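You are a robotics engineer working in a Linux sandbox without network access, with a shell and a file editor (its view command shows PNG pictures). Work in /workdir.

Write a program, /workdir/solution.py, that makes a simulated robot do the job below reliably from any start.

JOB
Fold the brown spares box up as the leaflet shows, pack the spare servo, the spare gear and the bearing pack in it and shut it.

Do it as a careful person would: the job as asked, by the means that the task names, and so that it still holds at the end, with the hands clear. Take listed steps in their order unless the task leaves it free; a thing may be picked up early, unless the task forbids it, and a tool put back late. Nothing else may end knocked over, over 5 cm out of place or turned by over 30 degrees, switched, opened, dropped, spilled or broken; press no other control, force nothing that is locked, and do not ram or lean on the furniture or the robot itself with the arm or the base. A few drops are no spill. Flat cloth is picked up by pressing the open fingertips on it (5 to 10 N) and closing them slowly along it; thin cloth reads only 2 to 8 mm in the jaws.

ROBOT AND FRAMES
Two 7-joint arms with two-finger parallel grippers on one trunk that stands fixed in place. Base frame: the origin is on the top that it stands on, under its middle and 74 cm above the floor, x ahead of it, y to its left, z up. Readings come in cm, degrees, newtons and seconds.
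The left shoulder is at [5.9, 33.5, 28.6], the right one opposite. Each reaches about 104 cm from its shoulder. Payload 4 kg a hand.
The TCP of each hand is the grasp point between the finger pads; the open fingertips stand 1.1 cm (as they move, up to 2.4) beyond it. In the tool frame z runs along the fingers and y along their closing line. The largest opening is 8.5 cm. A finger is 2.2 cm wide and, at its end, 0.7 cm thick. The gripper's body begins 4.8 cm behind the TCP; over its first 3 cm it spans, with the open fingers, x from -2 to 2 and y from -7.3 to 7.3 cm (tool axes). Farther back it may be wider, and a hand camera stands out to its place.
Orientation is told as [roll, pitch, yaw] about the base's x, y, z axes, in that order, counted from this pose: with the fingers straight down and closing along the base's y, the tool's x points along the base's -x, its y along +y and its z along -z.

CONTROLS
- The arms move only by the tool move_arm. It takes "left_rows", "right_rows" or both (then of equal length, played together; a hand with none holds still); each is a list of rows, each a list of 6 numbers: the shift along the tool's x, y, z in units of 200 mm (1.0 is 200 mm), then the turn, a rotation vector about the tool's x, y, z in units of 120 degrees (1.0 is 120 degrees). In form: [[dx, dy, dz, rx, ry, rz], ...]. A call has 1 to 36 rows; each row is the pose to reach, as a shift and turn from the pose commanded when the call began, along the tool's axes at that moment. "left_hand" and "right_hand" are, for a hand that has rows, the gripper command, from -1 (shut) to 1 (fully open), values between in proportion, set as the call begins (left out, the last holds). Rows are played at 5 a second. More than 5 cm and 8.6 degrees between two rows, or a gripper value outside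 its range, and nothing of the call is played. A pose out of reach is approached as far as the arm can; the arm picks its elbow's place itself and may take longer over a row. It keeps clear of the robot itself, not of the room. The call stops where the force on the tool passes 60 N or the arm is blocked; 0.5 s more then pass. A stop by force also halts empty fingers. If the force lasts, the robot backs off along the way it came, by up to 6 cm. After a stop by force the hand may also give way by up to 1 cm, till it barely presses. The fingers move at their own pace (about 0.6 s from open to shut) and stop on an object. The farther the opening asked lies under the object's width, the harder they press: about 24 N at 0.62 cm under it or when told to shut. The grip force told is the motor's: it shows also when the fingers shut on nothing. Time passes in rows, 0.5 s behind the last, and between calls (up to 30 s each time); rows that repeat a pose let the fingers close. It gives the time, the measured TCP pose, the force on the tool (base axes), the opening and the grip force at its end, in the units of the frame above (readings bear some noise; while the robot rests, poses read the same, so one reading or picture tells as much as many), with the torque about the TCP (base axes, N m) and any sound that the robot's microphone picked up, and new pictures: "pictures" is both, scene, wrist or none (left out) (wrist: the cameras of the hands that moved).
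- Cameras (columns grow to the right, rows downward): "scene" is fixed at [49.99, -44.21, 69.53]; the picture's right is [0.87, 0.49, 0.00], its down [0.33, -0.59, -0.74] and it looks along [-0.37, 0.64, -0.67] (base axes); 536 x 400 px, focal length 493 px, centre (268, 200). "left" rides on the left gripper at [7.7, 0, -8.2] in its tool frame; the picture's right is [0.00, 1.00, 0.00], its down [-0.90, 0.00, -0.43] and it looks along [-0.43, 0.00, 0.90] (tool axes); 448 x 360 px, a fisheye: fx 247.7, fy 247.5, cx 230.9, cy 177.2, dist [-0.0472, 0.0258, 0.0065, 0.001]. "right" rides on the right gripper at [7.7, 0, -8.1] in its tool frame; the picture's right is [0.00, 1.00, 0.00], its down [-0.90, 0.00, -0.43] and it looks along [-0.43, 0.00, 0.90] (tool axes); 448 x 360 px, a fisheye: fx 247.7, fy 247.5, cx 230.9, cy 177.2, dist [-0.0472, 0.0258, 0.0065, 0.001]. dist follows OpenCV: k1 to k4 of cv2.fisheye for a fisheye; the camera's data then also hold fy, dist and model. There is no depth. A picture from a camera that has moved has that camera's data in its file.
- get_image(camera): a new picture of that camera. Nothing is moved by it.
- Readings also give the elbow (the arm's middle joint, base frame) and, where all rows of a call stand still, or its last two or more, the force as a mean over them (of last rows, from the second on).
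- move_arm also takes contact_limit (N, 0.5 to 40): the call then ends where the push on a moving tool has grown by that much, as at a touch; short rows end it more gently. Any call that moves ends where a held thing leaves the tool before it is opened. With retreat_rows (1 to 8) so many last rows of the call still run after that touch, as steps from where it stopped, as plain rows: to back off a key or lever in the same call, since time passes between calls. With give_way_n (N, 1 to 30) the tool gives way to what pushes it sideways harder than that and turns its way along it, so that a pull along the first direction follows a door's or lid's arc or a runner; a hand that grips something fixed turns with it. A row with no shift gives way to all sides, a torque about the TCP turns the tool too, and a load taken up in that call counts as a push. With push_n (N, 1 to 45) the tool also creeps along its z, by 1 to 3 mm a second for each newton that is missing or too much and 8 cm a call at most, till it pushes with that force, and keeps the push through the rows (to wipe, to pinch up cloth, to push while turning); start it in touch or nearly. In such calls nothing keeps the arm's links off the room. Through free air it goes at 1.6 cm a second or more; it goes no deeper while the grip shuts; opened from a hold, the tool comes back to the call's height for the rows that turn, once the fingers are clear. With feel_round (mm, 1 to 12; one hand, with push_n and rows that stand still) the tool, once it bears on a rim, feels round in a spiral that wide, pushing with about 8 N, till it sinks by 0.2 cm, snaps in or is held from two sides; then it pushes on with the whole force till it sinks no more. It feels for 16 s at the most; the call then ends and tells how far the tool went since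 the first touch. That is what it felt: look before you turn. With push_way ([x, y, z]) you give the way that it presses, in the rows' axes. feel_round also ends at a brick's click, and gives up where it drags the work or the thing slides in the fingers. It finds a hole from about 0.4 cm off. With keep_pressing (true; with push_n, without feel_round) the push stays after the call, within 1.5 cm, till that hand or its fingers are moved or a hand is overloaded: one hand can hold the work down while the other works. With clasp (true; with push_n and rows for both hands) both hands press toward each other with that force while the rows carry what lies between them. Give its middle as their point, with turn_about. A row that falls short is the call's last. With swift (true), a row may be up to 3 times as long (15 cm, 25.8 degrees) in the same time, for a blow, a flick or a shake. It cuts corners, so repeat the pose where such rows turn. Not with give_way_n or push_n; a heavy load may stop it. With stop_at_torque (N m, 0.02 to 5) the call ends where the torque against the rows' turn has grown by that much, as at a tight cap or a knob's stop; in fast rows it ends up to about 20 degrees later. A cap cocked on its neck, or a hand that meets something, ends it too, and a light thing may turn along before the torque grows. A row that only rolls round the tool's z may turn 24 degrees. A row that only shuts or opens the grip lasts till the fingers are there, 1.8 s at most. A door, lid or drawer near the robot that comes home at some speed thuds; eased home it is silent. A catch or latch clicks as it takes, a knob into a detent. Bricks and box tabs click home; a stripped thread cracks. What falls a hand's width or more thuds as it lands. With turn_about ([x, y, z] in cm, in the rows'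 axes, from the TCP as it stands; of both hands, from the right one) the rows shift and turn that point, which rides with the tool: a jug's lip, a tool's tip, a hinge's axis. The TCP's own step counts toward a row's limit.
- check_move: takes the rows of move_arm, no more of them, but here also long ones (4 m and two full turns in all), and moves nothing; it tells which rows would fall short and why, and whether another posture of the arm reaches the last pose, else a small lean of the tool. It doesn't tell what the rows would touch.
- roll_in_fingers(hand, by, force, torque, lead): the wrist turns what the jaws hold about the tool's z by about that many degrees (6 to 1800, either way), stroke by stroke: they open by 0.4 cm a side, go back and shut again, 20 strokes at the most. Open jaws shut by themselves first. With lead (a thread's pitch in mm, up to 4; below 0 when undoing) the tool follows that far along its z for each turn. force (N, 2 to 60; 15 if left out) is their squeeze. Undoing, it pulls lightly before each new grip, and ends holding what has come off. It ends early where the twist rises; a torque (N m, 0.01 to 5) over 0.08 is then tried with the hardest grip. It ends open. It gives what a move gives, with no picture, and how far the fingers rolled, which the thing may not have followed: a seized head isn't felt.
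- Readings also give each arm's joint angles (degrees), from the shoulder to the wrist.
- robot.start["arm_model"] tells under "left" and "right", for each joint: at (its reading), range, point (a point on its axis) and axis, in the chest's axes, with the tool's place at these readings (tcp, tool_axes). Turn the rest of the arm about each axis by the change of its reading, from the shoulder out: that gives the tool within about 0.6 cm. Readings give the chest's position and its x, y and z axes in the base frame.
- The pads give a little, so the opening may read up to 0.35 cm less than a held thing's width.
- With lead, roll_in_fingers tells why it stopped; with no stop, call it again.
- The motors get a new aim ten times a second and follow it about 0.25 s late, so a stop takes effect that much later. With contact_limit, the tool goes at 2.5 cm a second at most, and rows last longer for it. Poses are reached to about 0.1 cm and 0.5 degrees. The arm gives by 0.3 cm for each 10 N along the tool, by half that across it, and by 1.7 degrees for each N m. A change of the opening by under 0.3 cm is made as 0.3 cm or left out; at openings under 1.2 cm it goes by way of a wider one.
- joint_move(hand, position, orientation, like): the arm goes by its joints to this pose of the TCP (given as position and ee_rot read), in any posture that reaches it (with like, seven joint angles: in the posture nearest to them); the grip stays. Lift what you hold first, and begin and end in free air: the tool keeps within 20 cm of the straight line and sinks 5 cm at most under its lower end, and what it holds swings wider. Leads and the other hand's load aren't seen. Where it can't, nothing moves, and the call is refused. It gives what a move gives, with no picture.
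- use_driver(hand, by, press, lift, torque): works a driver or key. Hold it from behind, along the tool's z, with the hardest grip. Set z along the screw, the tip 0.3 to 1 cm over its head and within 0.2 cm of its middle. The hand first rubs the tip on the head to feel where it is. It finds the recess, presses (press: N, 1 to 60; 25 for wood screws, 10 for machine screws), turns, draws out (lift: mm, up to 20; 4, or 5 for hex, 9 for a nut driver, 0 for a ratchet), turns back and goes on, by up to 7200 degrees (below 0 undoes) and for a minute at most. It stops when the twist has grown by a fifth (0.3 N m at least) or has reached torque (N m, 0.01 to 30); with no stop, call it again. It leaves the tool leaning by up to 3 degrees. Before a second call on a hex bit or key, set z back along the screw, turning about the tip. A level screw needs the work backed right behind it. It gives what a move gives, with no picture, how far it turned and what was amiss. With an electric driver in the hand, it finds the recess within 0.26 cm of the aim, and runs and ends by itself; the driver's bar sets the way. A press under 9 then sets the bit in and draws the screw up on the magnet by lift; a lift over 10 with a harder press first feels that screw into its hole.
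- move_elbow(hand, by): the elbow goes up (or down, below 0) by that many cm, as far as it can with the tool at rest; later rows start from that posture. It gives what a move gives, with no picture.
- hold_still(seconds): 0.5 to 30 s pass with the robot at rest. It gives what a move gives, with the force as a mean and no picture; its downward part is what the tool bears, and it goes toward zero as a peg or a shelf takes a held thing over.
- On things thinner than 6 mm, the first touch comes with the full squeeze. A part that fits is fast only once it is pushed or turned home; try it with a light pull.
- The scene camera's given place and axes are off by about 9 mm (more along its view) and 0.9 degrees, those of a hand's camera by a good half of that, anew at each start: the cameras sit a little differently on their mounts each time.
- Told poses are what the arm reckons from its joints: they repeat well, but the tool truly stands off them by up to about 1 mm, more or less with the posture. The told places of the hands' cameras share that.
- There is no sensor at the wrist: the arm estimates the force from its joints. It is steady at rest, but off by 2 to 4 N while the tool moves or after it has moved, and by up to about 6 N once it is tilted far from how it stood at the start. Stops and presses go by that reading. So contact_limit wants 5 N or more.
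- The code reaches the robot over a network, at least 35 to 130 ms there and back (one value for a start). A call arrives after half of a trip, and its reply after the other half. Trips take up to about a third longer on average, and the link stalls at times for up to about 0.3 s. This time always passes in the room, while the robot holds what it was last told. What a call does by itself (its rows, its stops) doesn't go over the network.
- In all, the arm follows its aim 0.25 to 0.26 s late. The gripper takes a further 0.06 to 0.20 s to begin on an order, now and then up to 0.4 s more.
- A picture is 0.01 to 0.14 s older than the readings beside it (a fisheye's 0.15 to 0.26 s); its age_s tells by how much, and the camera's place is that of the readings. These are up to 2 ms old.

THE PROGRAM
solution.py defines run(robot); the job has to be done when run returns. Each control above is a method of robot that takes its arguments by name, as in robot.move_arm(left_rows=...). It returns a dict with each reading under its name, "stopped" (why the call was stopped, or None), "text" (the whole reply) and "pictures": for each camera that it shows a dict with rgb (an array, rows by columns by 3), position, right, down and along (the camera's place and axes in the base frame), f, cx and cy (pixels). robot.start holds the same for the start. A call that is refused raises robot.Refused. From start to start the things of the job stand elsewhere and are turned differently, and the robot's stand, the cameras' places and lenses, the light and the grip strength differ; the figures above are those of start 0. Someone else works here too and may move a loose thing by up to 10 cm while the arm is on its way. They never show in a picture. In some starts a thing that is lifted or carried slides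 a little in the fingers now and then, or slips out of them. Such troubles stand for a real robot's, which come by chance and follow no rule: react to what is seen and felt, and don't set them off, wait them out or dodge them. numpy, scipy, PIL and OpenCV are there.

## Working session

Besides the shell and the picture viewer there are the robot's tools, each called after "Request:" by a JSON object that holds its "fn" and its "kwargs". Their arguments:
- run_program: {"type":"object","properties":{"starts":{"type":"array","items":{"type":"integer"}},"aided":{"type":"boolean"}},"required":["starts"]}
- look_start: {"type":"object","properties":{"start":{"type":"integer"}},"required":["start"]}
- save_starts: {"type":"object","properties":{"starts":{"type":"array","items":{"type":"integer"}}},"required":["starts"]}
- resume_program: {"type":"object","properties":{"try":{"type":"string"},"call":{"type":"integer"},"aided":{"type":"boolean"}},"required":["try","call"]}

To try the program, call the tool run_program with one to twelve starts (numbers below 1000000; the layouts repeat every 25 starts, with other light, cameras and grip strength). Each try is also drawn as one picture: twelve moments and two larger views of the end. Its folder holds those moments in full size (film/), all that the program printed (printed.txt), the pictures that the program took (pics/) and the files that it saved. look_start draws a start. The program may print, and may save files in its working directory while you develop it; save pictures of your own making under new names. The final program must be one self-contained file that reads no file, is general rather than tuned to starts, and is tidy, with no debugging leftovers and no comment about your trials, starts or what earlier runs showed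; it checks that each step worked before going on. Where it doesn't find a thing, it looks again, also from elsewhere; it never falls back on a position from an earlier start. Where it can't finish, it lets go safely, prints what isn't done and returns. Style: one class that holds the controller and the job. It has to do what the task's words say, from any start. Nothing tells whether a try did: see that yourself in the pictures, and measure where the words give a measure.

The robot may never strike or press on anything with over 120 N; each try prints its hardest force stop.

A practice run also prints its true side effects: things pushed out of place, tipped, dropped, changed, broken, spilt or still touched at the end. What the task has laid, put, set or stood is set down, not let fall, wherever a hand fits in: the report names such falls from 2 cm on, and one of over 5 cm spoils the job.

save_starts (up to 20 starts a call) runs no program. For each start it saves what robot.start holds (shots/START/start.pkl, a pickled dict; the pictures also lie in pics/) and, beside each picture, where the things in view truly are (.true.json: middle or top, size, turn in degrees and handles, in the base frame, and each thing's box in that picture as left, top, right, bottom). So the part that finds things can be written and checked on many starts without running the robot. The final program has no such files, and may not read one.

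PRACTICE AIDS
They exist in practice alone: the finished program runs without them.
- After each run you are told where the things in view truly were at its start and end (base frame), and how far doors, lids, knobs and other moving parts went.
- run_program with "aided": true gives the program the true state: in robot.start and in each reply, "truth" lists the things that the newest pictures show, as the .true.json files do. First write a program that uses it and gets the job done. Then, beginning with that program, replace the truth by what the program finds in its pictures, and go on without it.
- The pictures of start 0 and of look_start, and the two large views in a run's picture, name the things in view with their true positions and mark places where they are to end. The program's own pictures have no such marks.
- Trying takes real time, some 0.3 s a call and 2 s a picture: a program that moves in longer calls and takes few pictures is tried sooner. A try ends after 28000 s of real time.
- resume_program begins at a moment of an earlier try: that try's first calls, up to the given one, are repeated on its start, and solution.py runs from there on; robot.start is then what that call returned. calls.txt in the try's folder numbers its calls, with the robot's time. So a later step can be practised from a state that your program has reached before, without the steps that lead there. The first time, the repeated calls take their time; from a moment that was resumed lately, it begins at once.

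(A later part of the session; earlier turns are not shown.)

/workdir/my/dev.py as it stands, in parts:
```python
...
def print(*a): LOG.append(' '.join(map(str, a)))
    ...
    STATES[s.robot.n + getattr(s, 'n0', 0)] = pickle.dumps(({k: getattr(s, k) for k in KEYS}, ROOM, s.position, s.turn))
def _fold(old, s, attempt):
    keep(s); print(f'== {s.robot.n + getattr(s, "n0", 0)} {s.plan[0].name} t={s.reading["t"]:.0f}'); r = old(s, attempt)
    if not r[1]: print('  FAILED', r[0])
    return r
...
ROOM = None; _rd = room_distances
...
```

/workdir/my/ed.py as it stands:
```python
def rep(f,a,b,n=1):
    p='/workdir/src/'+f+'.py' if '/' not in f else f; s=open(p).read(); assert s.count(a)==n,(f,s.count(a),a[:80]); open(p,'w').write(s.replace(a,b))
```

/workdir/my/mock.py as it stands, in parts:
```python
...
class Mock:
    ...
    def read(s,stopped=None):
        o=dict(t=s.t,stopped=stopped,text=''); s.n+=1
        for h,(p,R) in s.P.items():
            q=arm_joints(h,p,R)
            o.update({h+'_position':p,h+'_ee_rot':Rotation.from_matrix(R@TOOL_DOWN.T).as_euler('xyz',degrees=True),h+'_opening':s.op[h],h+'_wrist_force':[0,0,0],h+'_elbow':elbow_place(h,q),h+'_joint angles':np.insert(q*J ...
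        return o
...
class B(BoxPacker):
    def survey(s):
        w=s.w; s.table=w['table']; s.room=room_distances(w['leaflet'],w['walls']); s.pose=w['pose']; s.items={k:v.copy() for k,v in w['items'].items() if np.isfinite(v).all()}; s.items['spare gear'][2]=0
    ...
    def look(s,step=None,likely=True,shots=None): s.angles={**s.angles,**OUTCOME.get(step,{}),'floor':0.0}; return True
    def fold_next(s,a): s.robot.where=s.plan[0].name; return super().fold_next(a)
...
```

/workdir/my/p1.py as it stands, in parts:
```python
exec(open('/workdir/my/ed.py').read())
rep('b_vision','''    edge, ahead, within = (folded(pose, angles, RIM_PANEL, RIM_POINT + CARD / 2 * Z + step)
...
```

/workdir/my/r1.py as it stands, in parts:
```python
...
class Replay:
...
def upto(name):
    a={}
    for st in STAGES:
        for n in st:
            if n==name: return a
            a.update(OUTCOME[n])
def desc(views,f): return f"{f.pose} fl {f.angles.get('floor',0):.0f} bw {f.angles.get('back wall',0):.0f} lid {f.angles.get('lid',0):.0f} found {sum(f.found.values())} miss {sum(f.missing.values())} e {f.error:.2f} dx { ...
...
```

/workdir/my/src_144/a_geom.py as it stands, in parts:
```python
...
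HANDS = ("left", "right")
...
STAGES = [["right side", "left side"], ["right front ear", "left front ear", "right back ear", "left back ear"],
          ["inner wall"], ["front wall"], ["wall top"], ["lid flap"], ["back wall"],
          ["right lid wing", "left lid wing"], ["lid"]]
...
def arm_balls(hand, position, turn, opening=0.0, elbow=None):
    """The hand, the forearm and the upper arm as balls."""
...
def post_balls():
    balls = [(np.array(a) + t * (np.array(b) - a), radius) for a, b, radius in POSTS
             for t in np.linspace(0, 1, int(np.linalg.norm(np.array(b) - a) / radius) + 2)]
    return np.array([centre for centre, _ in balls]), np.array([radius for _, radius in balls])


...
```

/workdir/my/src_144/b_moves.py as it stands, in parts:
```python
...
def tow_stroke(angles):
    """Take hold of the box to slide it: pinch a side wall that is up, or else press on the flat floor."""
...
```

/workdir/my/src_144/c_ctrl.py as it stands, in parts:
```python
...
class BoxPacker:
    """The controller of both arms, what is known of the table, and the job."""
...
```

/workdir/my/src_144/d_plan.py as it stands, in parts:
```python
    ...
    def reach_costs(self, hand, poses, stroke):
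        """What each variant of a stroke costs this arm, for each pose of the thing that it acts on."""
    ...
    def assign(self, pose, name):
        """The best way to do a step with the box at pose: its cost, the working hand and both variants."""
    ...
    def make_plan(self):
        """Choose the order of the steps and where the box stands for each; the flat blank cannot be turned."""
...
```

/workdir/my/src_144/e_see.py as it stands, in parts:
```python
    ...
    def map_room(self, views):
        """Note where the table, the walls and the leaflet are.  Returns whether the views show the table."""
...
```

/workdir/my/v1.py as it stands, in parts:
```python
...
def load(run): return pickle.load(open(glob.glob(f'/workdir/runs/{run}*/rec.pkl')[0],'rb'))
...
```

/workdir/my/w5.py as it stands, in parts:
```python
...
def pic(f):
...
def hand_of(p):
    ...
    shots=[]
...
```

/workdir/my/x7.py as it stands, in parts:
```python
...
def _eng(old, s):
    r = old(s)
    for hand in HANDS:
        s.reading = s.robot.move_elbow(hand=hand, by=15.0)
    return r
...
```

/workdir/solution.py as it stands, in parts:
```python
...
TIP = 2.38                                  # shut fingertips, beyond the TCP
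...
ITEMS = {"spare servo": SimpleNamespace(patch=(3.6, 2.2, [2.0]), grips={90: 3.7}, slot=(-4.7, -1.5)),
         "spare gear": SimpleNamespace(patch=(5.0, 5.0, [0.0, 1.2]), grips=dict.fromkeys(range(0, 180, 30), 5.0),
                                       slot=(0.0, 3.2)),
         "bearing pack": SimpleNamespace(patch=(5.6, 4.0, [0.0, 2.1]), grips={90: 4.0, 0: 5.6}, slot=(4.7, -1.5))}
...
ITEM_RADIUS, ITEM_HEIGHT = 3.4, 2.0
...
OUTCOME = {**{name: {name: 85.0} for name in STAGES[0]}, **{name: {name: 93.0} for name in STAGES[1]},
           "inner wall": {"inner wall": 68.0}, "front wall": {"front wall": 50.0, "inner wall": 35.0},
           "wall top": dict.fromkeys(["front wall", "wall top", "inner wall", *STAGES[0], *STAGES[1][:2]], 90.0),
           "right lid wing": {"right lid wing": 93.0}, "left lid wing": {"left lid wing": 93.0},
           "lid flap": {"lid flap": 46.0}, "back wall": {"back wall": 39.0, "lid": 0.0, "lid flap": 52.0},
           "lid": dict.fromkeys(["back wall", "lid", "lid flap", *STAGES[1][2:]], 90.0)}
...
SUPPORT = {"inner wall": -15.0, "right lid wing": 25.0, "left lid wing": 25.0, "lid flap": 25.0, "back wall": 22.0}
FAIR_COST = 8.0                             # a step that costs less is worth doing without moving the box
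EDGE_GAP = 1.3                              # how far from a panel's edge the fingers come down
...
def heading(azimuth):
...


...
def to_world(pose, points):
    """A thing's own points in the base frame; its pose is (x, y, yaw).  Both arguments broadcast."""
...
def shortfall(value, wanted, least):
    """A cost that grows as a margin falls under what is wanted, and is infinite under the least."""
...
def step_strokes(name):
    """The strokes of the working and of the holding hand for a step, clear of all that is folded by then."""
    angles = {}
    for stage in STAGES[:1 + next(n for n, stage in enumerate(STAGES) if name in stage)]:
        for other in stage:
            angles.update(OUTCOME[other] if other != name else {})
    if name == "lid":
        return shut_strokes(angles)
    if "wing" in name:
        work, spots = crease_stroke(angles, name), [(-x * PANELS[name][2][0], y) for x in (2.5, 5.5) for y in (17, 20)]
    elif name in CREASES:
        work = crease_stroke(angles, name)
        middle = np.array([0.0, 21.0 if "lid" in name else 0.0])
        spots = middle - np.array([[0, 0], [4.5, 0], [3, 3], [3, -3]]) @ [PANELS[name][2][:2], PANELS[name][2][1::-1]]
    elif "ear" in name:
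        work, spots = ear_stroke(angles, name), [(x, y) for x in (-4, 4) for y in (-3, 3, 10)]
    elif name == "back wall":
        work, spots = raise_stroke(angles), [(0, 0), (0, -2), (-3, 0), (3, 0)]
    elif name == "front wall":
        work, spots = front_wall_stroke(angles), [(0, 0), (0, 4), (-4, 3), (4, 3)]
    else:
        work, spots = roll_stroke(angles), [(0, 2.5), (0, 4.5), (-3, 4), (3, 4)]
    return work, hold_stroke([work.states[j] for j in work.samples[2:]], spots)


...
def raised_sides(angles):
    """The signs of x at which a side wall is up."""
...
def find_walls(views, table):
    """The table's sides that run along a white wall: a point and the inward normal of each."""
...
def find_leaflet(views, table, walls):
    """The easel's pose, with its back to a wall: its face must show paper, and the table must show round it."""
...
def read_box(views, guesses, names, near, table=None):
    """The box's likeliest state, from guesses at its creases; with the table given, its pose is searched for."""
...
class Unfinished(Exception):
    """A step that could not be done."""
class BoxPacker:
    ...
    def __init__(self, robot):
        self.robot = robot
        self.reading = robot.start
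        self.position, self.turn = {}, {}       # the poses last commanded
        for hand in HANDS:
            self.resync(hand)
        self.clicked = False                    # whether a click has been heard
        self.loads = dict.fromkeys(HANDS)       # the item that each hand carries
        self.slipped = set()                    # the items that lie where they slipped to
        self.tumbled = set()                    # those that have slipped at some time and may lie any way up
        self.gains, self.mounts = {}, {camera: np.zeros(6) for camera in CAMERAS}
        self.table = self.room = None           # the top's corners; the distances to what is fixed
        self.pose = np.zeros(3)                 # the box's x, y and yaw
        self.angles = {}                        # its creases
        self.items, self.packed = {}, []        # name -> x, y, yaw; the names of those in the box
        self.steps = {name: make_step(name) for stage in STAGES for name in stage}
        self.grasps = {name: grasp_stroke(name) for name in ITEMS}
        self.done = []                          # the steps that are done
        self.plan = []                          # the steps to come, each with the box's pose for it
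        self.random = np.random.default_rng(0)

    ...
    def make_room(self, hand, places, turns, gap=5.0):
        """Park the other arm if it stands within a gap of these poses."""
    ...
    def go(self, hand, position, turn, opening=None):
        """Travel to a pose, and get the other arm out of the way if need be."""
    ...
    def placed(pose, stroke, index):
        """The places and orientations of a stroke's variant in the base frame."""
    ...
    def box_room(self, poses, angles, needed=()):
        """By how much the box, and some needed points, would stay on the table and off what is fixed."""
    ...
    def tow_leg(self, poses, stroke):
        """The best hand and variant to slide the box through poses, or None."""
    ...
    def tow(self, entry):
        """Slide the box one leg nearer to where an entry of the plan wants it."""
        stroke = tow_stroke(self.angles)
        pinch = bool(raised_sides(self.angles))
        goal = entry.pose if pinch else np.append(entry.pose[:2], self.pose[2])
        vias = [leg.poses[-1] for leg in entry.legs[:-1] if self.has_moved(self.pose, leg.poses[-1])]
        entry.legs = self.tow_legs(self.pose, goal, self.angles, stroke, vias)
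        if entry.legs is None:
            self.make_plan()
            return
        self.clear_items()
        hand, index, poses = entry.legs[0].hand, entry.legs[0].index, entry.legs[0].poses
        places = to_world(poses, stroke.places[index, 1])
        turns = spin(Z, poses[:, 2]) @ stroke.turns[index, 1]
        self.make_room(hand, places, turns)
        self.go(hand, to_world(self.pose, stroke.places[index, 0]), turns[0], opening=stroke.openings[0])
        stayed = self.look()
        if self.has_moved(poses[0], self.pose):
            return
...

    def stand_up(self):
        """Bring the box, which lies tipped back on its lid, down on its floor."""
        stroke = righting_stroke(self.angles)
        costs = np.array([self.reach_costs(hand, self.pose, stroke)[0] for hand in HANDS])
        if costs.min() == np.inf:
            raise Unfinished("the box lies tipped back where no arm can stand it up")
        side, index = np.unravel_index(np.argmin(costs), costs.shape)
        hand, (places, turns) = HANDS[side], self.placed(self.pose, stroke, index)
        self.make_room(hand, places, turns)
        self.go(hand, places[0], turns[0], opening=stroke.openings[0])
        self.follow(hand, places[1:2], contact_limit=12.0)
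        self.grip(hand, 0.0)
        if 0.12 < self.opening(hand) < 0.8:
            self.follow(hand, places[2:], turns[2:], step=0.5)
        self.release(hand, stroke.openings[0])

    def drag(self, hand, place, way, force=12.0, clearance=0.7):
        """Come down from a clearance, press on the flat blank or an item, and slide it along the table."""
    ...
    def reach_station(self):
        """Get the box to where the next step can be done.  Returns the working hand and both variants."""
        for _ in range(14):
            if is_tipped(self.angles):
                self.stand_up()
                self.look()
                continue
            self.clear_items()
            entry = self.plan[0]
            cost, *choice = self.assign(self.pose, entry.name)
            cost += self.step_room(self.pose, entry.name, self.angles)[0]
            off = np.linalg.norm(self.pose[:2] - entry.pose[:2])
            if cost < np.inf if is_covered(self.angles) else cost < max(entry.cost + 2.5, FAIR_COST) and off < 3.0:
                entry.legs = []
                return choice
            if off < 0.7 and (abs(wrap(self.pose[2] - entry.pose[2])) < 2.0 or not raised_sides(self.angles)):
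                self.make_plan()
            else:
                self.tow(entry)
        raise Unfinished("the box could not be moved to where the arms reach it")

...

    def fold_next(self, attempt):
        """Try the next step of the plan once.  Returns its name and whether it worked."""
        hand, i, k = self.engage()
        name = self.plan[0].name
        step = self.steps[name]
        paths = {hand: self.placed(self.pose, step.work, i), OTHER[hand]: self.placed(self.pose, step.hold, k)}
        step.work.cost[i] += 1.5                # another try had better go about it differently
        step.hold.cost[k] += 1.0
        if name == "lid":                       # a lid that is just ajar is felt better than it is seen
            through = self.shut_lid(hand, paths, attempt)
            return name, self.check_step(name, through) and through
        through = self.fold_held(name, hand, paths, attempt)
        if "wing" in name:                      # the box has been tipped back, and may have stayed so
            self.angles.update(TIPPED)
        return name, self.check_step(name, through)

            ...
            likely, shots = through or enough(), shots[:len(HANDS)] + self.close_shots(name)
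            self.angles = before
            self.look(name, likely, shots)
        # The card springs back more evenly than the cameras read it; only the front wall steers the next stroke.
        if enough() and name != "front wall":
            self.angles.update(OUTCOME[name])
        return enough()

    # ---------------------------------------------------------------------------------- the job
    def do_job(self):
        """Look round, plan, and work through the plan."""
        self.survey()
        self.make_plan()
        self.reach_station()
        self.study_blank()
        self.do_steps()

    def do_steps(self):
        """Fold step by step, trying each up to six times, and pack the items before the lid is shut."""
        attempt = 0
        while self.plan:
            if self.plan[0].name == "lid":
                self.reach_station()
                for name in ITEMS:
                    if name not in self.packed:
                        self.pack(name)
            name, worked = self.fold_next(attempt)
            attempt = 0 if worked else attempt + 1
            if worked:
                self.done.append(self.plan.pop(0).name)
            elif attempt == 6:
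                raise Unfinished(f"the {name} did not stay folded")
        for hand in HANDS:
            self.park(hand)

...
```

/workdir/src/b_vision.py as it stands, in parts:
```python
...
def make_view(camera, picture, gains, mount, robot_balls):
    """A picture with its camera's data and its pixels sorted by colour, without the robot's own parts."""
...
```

View /workdir/runs/145_start91202/film.png

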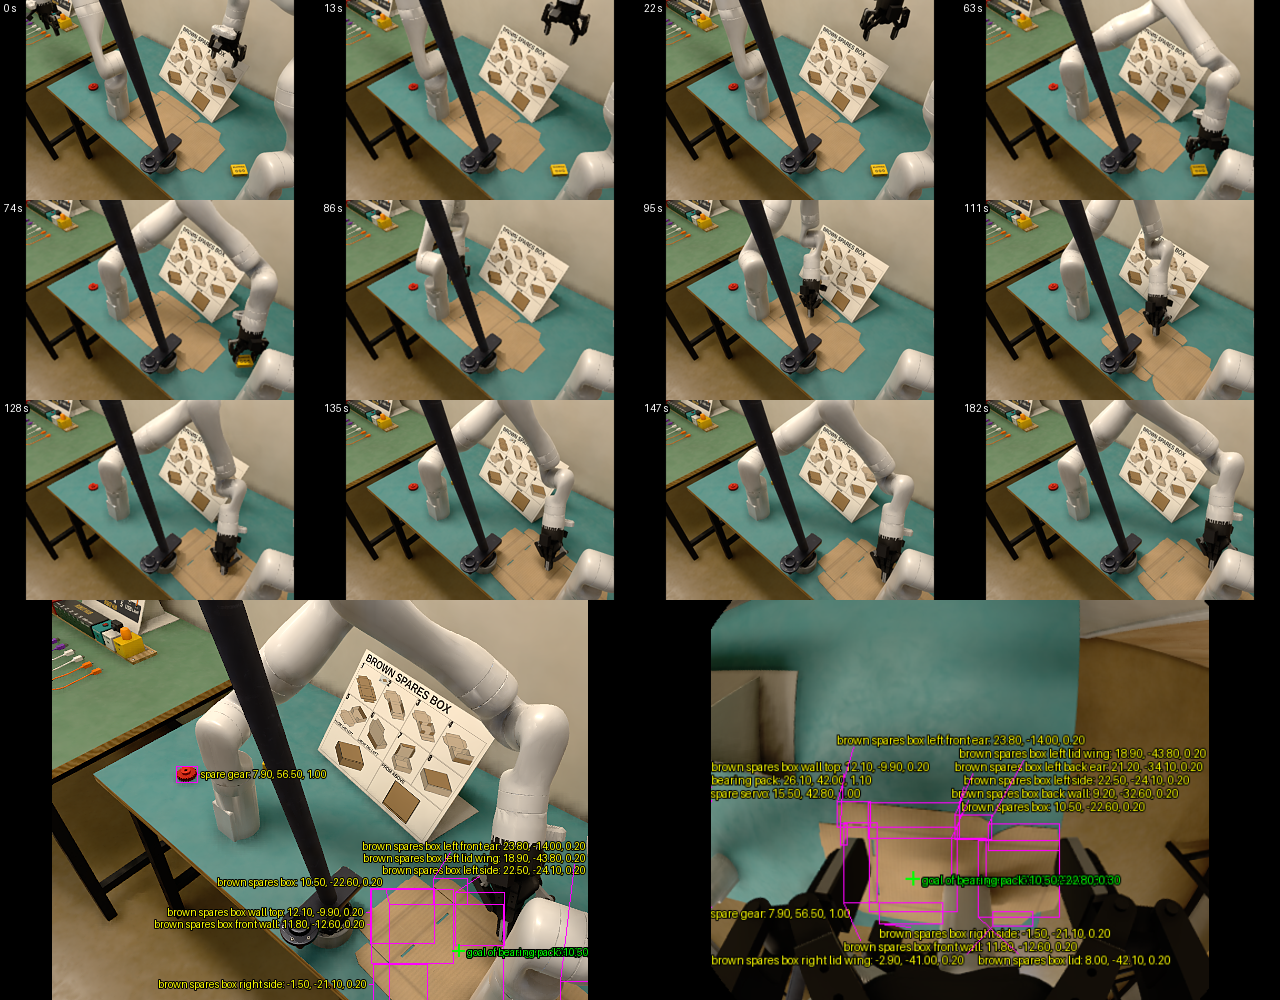

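```bash
cd /workdir && cat > my/p9.py <<'E'
exec(open('/workdir/my/r1.py').read())
import time,pickle
d='runs/145_start91202'
r=Replay(d)
fs=sorted(glob.glob(d+'/pics/000*.png'))+[r.fs[k] for k in sorted(r.fs)[:5]]
P=[(f.split('_')[-1][:-4],pic(f)) for f in fs]; shots=[]
for grp in (P[:3],P[3:5],P[5:8]):
    B=[post_balls()]+[arm_balls(c,*hand_of(p),8.5) for c,p in grp if c!='scene']
    shots+=[(c,p,[np.concatenate(x) for x in zip(*B)]) for c,p in grp]
views=[make_view(c,p,r.G[c],r.M[c],b) for c,p,b in shots]
class R: start={h+k:v for h in HANDS for k,v in (('_ee_rot',[0,0,0]),('_position',[30,0,30]))}
b=BoxPacker(R); b.map_room(views); b.pose=r.pose
pickle.dump((b.table,b.room),open('/tmp/room2.pkl','wb'))
print('table',b.table.tolist(),'pose',b.pose)
st=tow_stroke({})
for y in (-16,-18,-20,-21,-22.6): print(y,[round(float(b.reach_costs(h,[10.5,y,173],st).min()),1) for h in HANDS],[round(b.assign(np.array([10.5,y,173.]),n)[0],1) for n in STAGES[0]])
b.make_plan()
for p in b.plan[:4]: print(p.name,p.pose,round(p.cost,1),[(l.hand,l.poses[-1]) for l in p.legs])
E
timeout 200 python my/p9.py 2>&1 | tail -14 | cut -c1-250; ls runs/145_start612023/pics | grep png | awk -F_ '$1>=850 && $1<=1130' | sort -n | tr '\n' ' '
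```

```text
table [[-8.0, -48.0], [63.0, -48.0], [63.0, 75.0], [-8.0, 75.0]] pose [ 16.3  16.2 176.5]
-16 [2.7, 3.8] [inf, 12.4]
-18 [5.7, 4.4] [inf, 13.2]
-20 [8.6, 8.1] [inf, 15.2]
-21 [inf, 12.2] [inf, 14.9]
-22.6 [inf, inf] [inf, 15.3]
left side [ 32.8 -27.3 176.5] 3.7 [('left', array([ 10.7, -21.2, 176.5])), ('left', array([ 32.8, -27.3, 176.5]))]
right side [ 32.8 -27.3 176.5] 4.4 []
left back ear [ 32.8 -27.3 176.5] 6.2 []
left front ear [ 32.8 -27.3 176.5] 1.5 []
851_left.png 852_right.png 853_scene.png 863_left.png 872_left.png 873_right.png 874_scene.png 876_left.png 877_right.png 878_scene.png 884_left.png 892_left.png 893_right.png 894_scene.png 896_left.png 897_right.png 898_scene.png 902_left.png 920_left.png 921_right.png 922_scene.png 924_left.png 925_right.png 926_scene.png 932_left.png 947_left.png 948_right.png 949_scene.png 951_left.png 952_right.png 953_scene.png 958_left.png 972_left.png 973_right.png 974_scene.png 979_left.png 981_left.png 982_right.png 983_scene.png 991_right.png 996_right.png 1014_left.png 1015_right.png 1016_scene.png 1018_left.png 1019_right.png 1020_scene.png 1028_left.png 1045_left.png 1046_right.png 1047_scene.png 1049_left.png 1050_right.png 1051_scene.png 1062_left.png 1063_right.png 1064_scene.png 1085_left.png 1086_right.png 1087_scene.png 1092_right.png 1096_right.png 1098_scene.png 1107_left.png 1108_right.png 1109_scene.png 1130_left.png 
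```

```bash
cd /workdir && cat > my/mo.py <<'E'
import sys,cv2,numpy as np,glob
run=sys.argv[1]; ims=[]
for n in sys.argv[2:]:
    for f in sorted(glob.glob(f'runs/{run}*/pics/{n}_*.png')):
        im=cv2.resize(cv2.imread(f),(336,270)); cv2.putText(im,f.split('/')[-1][:-4],(3,16),0,0.55,(0,255,255),2); ims.append(im)
while len(ims)%4: ims.append(np.zeros_like(ims[0]))
cv2.imwrite('my/m.png',np.vstack([np.hstack(ims[i:i+4]) for i in range(0,len(ims),4)]))
E
python my/mo.py 145_start612023 851 853 876 878 896 898 924 926 951 953 981 983 1018 1020 1049 1051 1062 1063 1085 1087
```

```text
(no output)
```

View /workdir/my/m.png

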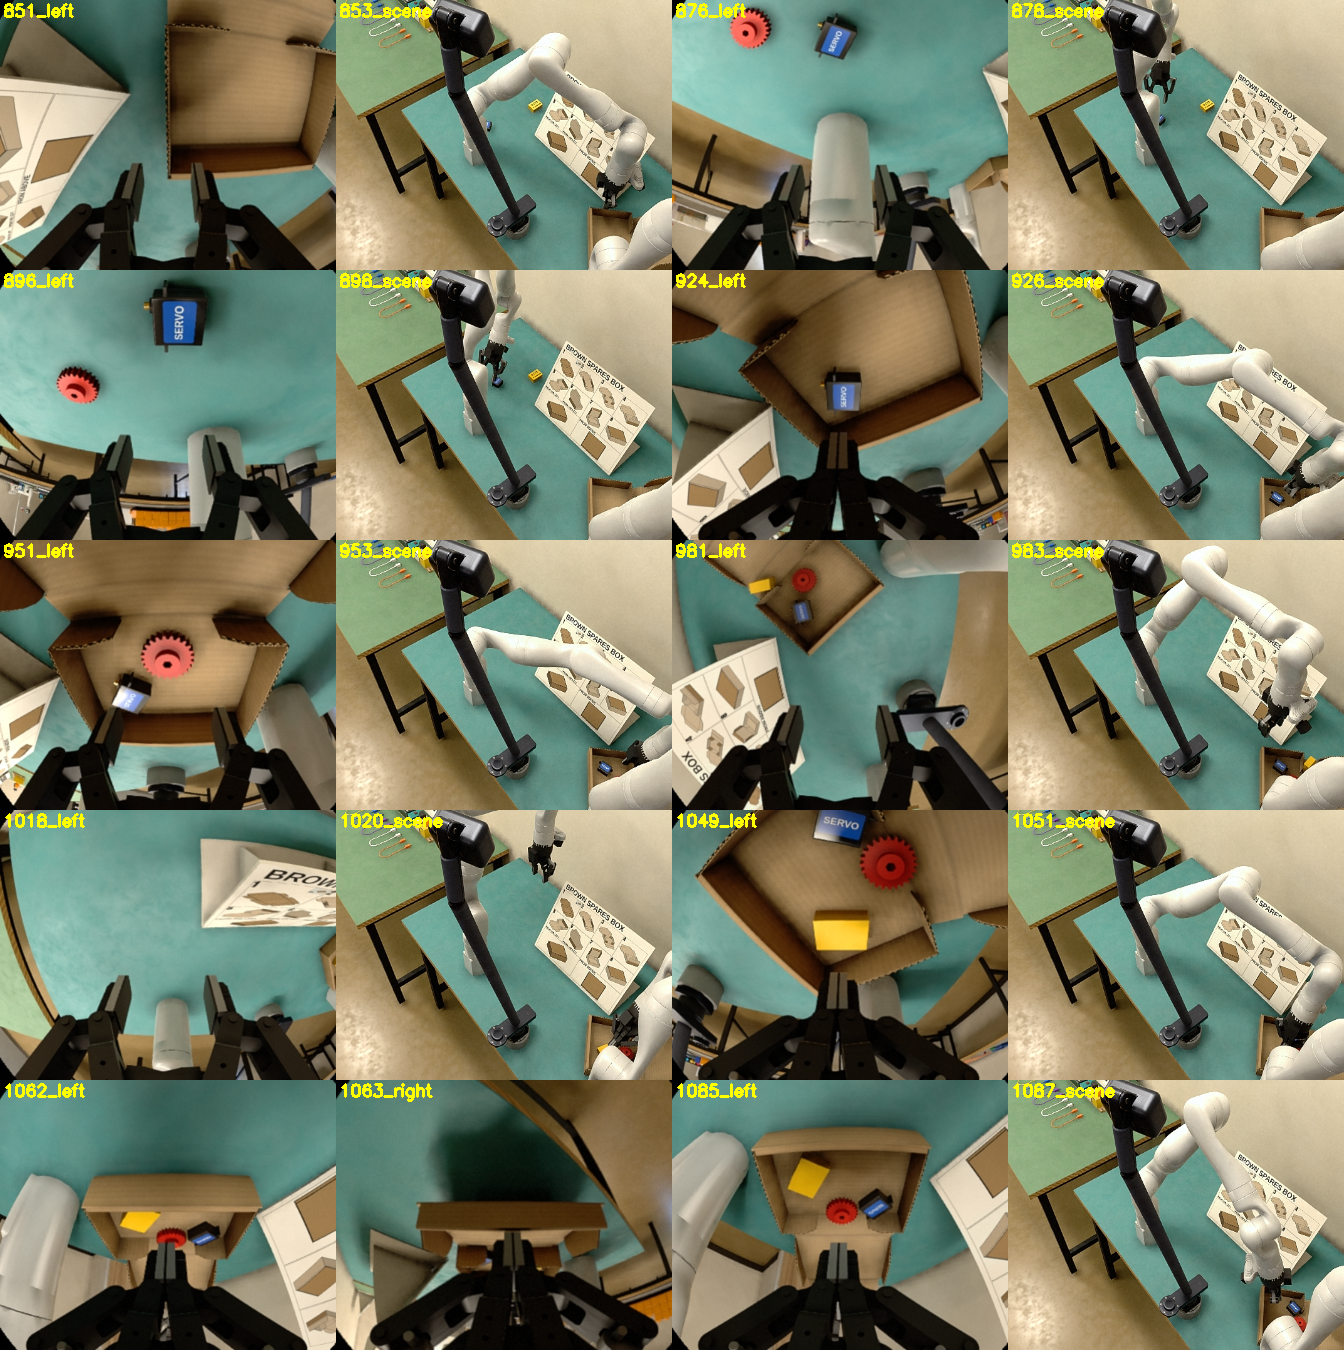

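```bash
cd /workdir && python - <<'E'
exec(open('/workdir/my/ed.py').read())
rep('f_job','''        if entry.legs is None:
            self.make_plan()
            return
''','''        if entry.legs is None:
            self.replan()
            return
''')
rep('f_job','''    def stand_up(self):
''','''    def free_blank(self, length=6.0):
        """Draw the flat blank by a spot off its middle, so that the middle comes to lie where an arm reaches it."""
        stroke, ways = tow_stroke(self.angles), length * heading(np.arange(0.0, 360.0, 20.0))
        costs = np.array([np.max([self.reach_costs(hand, self.pose + n * ways, stroke) for n in (1, 2)], 0)
                          for hand in HANDS])
        costs += shortfall(self.box_room(self.pose + ways, self.angles), 1.0, -4.0)[:, None]
        if costs.min() < np.inf:
            side, way, index = np.unravel_index(np.argmin(costs), costs.shape)
            hand, goal = HANDS[side], self.pose + ways[way]
            (over, down), turns = self.placed(goal, stroke, index)
            self.make_room(hand, np.array([over, down + ways[way]]), turns)
            self.go(hand, over, turns[0], opening=stroke.openings[0])
            self.drag(hand, down, ways[way])
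            self.pose = goal
            self.look()

    def replan(self):
        """Plan the steps that are left; a flat blank that no arm can slide by its middle is freed first."""
        for _ in range(2):
            if not (raised_sides(self.angles) or self.tow_leg(self.pose[None], tow_stroke(self.angles))):
                self.free_blank()
        self.make_plan()

    def stand_up(self):
''')
rep('f_job','''not raised_sides(self.angles)):
                self.make_plan()
''','''not raised_sides(self.angles)):
                self.replan()
''')
rep('f_job','''        self.survey()
        self.make_plan()
''','''        self.survey()
        self.replan()
''')
rep('f_job','''    def fold_next(self, attempt):
''','''    def fold_next(self):
''')
rep('f_job','''        step = self.steps[name]
        paths = {hand''','''        step, attempt = self.steps[name], self.failures[name]
        paths = {hand''')
rep('f_job','''        attempt = 0
        while self.plan:
''','''        while self.plan:
''')
rep('f_job','''            name, worked = self.fold_next(attempt)
            attempt = 0 if worked else attempt + 1
            if worked:
                self.done.append(self.plan.pop(0).name)
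            elif attempt == 6:
                raise Unfinished(f"the {name} did not stay folded")
''','''            name, worked = self.fold_next()
            self.failures[name] += not worked
            if worked:
                self.done.append(self.plan.pop(0).name)
            elif self.failures[name] == 6:
                raise Unfinished(f"the {name} did not stay folded")
            elif name == "lid" and self.angles["back wall"] + self.angles["lid"] < LOW_LID:
                self.redo_back_wall()
''')
rep('f_job','''    # ---------------------------------------------------------------------------------- the job
''','''    def redo_back_wall(self):
        """Plan to raise the back wall once more, with the box held down by its floor between the packed items."""
        hold = self.steps["back wall"].hold
        tips = hold.places[:, -1] + TIP * hold.turns[:, -1, :, 2]
        hold.cost[cdist(tips[:, :2], [item.slot for item in ITEMS.values()]).min(1) < ITEM_RADIUS + 1.6] = np.inf
        self.done.remove("back wall")
        self.replan()

    # ---------------------------------------------------------------------------------- the job
''')
rep('c_ctrl','''        self.plan = []   ''','''        self.failures = dict.fromkeys(self.steps, 0)    # how often each step has failed
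        self.plan = []   ''')
rep('a_geom','''FAIR_COST = 8.0 ''','''LOW_LID = 27.0                              # a lid that slopes less cannot be pushed over from behind
FAIR_COST = 8.0 ''')
rep('b_moves','[(0, 0), (0, -2), (-3, 0), (3, 0)]','[(0, 0), (0, -2), (-3, 0), (3, 0), (0, -4)]')
s=open('/workdir/my/dev.py').read()
s=s.replace("def _fold(old, s, attempt):","def _fold(old, s):").replace("r = old(s, attempt)","r = old(s)")
open('/workdir/my/dev.py','w').write(s)
E
grep -n "fold_next\|make_plan" my/mock.py | cut -c1-160; cat src/*.py > solution.py; awk 'length>120' solution.py | wc -l
cat > my/p10.py <<'E'
exec(open('/workdir/my/r1.py').read())
import time,pickle
d='runs/145_start612023'
r=Replay(d)
fs=sorted(glob.glob(d+'/pics/000*.png'))+[r.fs[k] for k in sorted(r.fs)[:5]]
P=[(f.split('_')[-1][:-4],pic(f)) for f in fs]; shots=[]
for grp in (P[:3],P[3:5],P[5:8]):
    B=[post_balls()]+[arm_balls(c,*hand_of(p),8.5) for c,p in grp if c!='scene']
    shots+=[(c,p,[np.concatenate(x) for x in zip(*B)]) for c,p in grp]
views=[make_view(c,p,r.G[c],r.M[c],b) for c,p,b in shots]
class R: start={h+k:v for h in HANDS for k,v in (('_ee_rot',[0,0,0]),('_position',[30,0,30]))}
b=BoxPacker(R); b.map_room(views); walls=find_walls(views,b.table); ROOM=(find_leaflet(views,b.table,walls),walls)
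ang=upto('lid'); pose=np.array([27.7,-33.1,-149.])
for nos in ((1062,1063,1064),(1085,1086,1087),(1085,1086,1092,1096,1098)):
    v=r.views(*nos); f=read_box(v,[ang,{**ang,**OUTCOME['lid']}],['back wall','lid'],pose,None); print(nos,desc(v,f))
    if nos[0]==1062: p0=f.pose
b.pose=p0; b.angles=ang; b.gains=r.G; b.mounts=r.M; b.done=[n for st in STAGES[:-1] for n in st]; b.packed=list(ITEMS)
b.items={n:to_world(p0,[*ITEMS[n].slot,0.]) for n in ITEMS}; b.make_plan()
KEYS = ('gains', 'mounts', 'table', 'pose', 'angles', 'items', 'packed', 'done', 'plan')
blob=pickle.dumps(({k:getattr(b,k) for k in KEYS},ROOM,b.position,b.turn))
pickle.dump({n:blob for n in range(900,1200)},open(d+'/states.pkl','wb'))
b.angles={**ang,'back wall':11.}; b.redo_back_wall(); h=b.steps['back wall'].hold
print(np.isfinite(h.cost).sum(),len(h.cost),[(p.name,p.pose,round(p.cost,1)) for p in b.plan])
E
head -3 my/w5.py | cut -c1-200; timeout 250 python my/p10.py 2>&1 | tail -6 | cut -c1-250; python -c "
import json;d=json.load(open('/workdir/runs/145_start612023/pics/1051_scene.json'));print(list(d))"; grep -n get_image runs/145_start612023/calls.txt | awk -F: '$1>985 && $1<1060' | cut -d: -f2 | cut -d' ' -f1 | tr '\n' ' '
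```

```text
39:    def fold_next(s,a): s.robot.where=s.plan[0].name; return super().fold_next(a)
42:    def make_plan(s):
43:        super().make_plan(); last=None; o=''
0
import glob,json,pickle,sys,re,os
src=''.join(open(f).read() for f in sorted(glob.glob('/workdir/src/*.py'))); exec(src)
CAM=np.array([[0,1,0],[-0.902,0,-0.432],[-0.432,0,0.902]])
                                      ~~~~~~~~~~~~~~~~^^
  File "<string>", line 2365, in redo_back_wall
  File "<string>", line 1928, in replan
  File "<string>", line 1648, in make_plan
  File "<string>", line 1624, in next_station
Unfinished: no place was found where both arms can fold the back wall
['position', 'right', 'down', 'along', 'f', 'cx', 'cy', 'age_s']
986 987 995 1012 1013 1014 1016 1017 1018 1029 1030 1031 1052 1053 1054 1059 
```

```bash
cd /workdir && wc -l src/*.py && diff -r my/src_144 src; cat my/p10.py; sed -n 25,60p my/mock.py; cat my/mk.sh; cat my/jv.py; cat my/jt.py
```

```text
   325 src/a_geom.py
   351 src/b_moves.py
   504 src/b_vision.py
   325 src/c_ctrl.py
   188 src/d_plan.py
   166 src/e_see.py
   534 src/f_job.py
    26 src/g_end.py
  2419 total
diff -r my/src_144/a_geom.py src/a_geom.py
123a124
> LOW_LID = 27.0                              # a lid that slopes less cannot be pushed over from behind
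diff -r my/src_144/b_moves.py src/b_moves.py
245c245
<         work, spots = raise_stroke(angles), [(0, 0), (0, -2), (-3, 0), (3, 0)]
---
>         work, spots = raise_stroke(angles), [(0, 0), (0, -2), (-3, 0), (3, 0), (0, -4)]
diff -r my/src_144/c_ctrl.py src/c_ctrl.py
27a28
>         self.failures = dict.fromkeys(self.steps, 0)    # how often each step has failed
diff -r my/src_144/f_job.py src/f_job.py
16c16
<             self.make_plan()
---
>             self.replan()
47a48,70
>     def free_blank(self, length=6.0):
>         """Draw the flat blank by a spot off its middle, so that the middle comes to lie where an arm reaches it."""
>         stroke, ways = tow_stroke(self.angles), length * heading(np.arange(0.0, 360.0, 20.0))
>         costs = np.array([np.max([self.reach_costs(hand, self.pose + n * ways, stroke) for n in (1, 2)], 0)
>                           for hand in HANDS])
>         costs += shortfall(self.box_room(self.pose + ways, self.angles), 1.0, -4.0)[:, None]
>         if costs.min() < np.inf:
>             side, way, index = np.unravel_index(np.argmin(costs), costs.shape)
>             hand, goal = HANDS[side], self.pose + ways[way]
>             (over, down), turns = self.placed(goal, stroke, index)
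>             self.make_room(hand, np.array([over, down + ways[way]]), turns)
>             self.go(hand, over, turns[0], opening=stroke.openings[0])
>             self.drag(hand, down, ways[way])
>             self.pose = goal
>             self.look()
> 
>     def replan(self):
>         """Plan the steps that are left; a flat blank that no arm can slide by its middle is freed first."""
>         for _ in range(2):
>             if not (raised_sides(self.angles) or self.tow_leg(self.pose[None], tow_stroke(self.angles))):
>                 self.free_blank()
>         self.make_plan()
> 
239c262
<                 self.make_plan()
---
>                 self.replan()
445c468
<     def fold_next(self, attempt):
---
>     def fold_next(self):
449c472
<         step = self.steps[name]
---
>         step, attempt = self.steps[name], self.failures[name]
476a500,507
>     def redo_back_wall(self):
>         """Plan to raise the back wall once more, with the box held down by its floor between the packed items."""
>         hold = self.steps["back wall"].hold
>         tips = hold.places[:, -1] + TIP * hold.turns[:, -1, :, 2]
>         hold.cost[cdist(tips[:, :2], [item.slot for item in ITEMS.values()]).min(1) < ITEM_RADIUS + 1.6] = np.inf
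>         self.done.remove("back wall")
>         self.replan()
> 
481c512
<         self.make_plan()
---
>         self.replan()
488d518
<         attempt = 0
495,496c525,526
<             name, worked = self.fold_next(attempt)
<             attempt = 0 if worked else attempt + 1
---
>             name, worked = self.fold_next()
>             self.failures[name] += not worked
499c529
<             elif attempt == 6:
---
>             elif self.failures[name] == 6:
500a531,532
>             elif name == "lid" and self.angles["back wall"] + self.angles["lid"] < LOW_LID:
>                 self.redo_back_wall()
exec(open('/workdir/my/r1.py').read())
import time,pickle
d='runs/145_start612023'
r=Replay(d)
fs=sorted(glob.glob(d+'/pics/000*.png'))+[r.fs[k] for k in sorted(r.fs)[:5]]
P=[(f.split('_')[-1][:-4],pic(f)) for f in fs]; shots=[]
for grp in (P[:3],P[3:5],P[5:8]):
    B=[post_balls()]+[arm_balls(c,*hand_of(p),8.5) for c,p in grp if c!='scene']
    shots+=[(c,p,[np.concatenate(x) for x in zip(*B)]) for c,p in grp]
views=[make_view(c,p,r.G[c],r.M[c],b) for c,p,b in shots]
class R: start={h+k:v for h in HANDS for k,v in (('_ee_rot',[0,0,0]),('_position',[30,0,30]))}
b=BoxPacker(R); b.map_room(views); walls=find_walls(views,b.table); ROOM=(find_leaflet(views,b.table,walls),walls)
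ang=upto('lid'); pose=np.array([27.7,-33.1,-149.])
for nos in ((1062,1063,1064),(1085,1086,1087),(1085,1086,1092,1096,1098)):
    v=r.views(*nos); f=read_box(v,[ang,{**ang,**OUTCOME['lid']}],['back wall','lid'],pose,None); print(nos,desc(v,f))
    if nos[0]==1062: p0=f.pose
b.pose=p0; b.angles=ang; b.gains=r.G; b.mounts=r.M; b.done=[n for st in STAGES[:-1] for n in st]; b.packed=list(ITEMS)
b.items={n:to_world(p0,[*ITEMS[n].slot,0.]) for n in ITEMS}; b.make_plan()
KEYS = ('gains', 'mounts', 'table', 'pose', 'angles', 'items', 'packed', 'done', 'plan')
blob=pickle.dumps(({k:getattr(b,k) for k in KEYS},ROOM,b.position,b.turn))
pickle.dump({n:blob for n in range(900,1200)},open(d+'/states.pkl','wb'))
b.angles={**ang,'back wall':11.}; b.redo_back_wall(); h=b.steps['back wall'].hold
print(np.isfinite(h.cost).sum(),len(h.cost),[(p.name,p.pose,round(p.cost,1)) for p in b.plan])
        st=None
        if k.get('contact_limit',99)<6: rows=rows[:max(1,len(rows)*8//18)]; st='as was asked'
        P=p+20*rows[:,:3]@R.T; RR=R@rot[1:len(rows)+1].as_matrix(); q=arm_joints(h,P,RR); B=arm_balls(h,P,RR,s.op[h])
        o=OTHER[h]; g=ball_gap(B,arm_balls(o,*s.P[o],s.op[o])).min(); j=joint_room(q).min(); r=s.b.room_gap(B).min()
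        if j<-1.5 or g<0.5 or r<0.3: print('   WARN',s.where,h,'joint',round(j),np.minimum(q-JOINT_LOW,JOINT_HIGH-q).min(0).argmin(),'gap',round(g,1),'room',round(r,1),[f.name for f in traceback.extract_stack()[-6:-1]])
        s.P[h]=(P[-1],RR[-1]); s.t+=0.2*len(rows)+0.6; return s.read(st)
class B(BoxPacker):
    def survey(s):
        w=s.w; s.table=w['table']; s.room=room_distances(w['leaflet'],w['walls']); s.pose=w['pose']; s.items={k:v.copy() for k,v in w['items'].items() if np.isfinite(v).all()}; s.items['spare gear'][2]=0
    def shoot(s,c=CAMERAS): s.robot.t+=0.5; return [0]
    def views_of(s,x): return x
    def calibrate(s,v,poses): s.robot.ncal=len(v)
    def see_item(s,*a,**k): return True
    def look(s,step=None,likely=True,shots=None): s.angles={**s.angles,**OUTCOME.get(step,{}),'floor':0.0}; return True
    def fold_next(s,a): s.robot.where=s.plan[0].name; return super().fold_next(a)
    def stand_up(s):
        st=righting_stroke(s.angles); c=np.array([s.reach_costs(h,s.pose,st)[0] for h in HANDS]); s.log+=f' [up {c.min(1).round(1).tolist()} n={np.isfinite(c).sum()}]'; s.robot.where='up'; super().stand_up()
    def make_plan(s):
        super().make_plan(); last=None; o=''
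        for p in s.plan:
            if last is None or (p.pose!=last).any(): o+=' |'
            last=p.pose; o+=' '+''.join(w[0] for w in p.name.split())+f':{p.cost:.0f}'
        s.log+=o
    def park(s,*a): s.parks+=1; super().park(*a)
    def tow(s,g): s.tows+=1; s.robot.where='tow'; super().tow(g)
    def route(s,hand,start,goal,opening):
        load=s.loads[hand]
        t=time.time(); r=super().route(hand,start,goal,opening)
        if r is not None and time.time()-t>2: print('   slow route',round(time.time()-t),len(r))
        if r is None:
            o=''
            for q in (start,goal):
                p,R=arm_pose(hand,q); Bl=arm_balls(hand,p,R,opening)
                o+=f' | p{p} q{q} room {s.room_gap(Bl):.1f} loose {s.loose_gap(Bl,load):.1f} other {ball_gap(Bl,s.standing_balls(OTHER[hand])):.1f}'
            print('   NOROUTE',s.robot.where,hand,load,o,'other at',s.position[OTHER[hand]],[f.name for f in traceback.extract_stack()[-6:-1]],f'{time.time()-t:.0f}s')
            pickle.dump((hand,start,goal,opening,load,s.pose,s.angles,s.items,s.reading,s.w),open(f'my/route_{n}_{s.robot.n}.pkl','wb'))
# usage: mk.sh script [run call]
cd /workdir; cat src/*.py my/dev.py > solution.py
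python - "$2" "$3" >> solution.py <<'F'
import sys,pickle,glob,zlib,base64
if sys.argv[1]:
    S=pickle.load(open(glob.glob(f'runs/{sys.argv[1]}*/states.pkl')[0],'rb')); n=int(sys.argv[2])
    print('STATE =',(n,base64.b64encode(zlib.compress(S[n]))))
else: print('STATE = None')
F
cat my/$1.py >> solution.py; python -m py_compile solution.py
def run(robot): dev_run(robot, BoxPacker.do_steps if STATE else BoxPacker.do_job, STATE)
def body(s):
    s.tumbled = {'spare servo'}; s.do_steps()
def _lay(old, s, name, hand, az):
    a = s.items[name].copy(); old(s, name, hand, az); t = s.robot.T.get(name)
    print('  lay', s.robot.n, name, a, round(az), '->', s.items[name], s.slipped, t and (t['centre'], t['tilt']))
wrapm('lay_down', _lay)
def run(robot): dev_run(robot, body, STATE)
```

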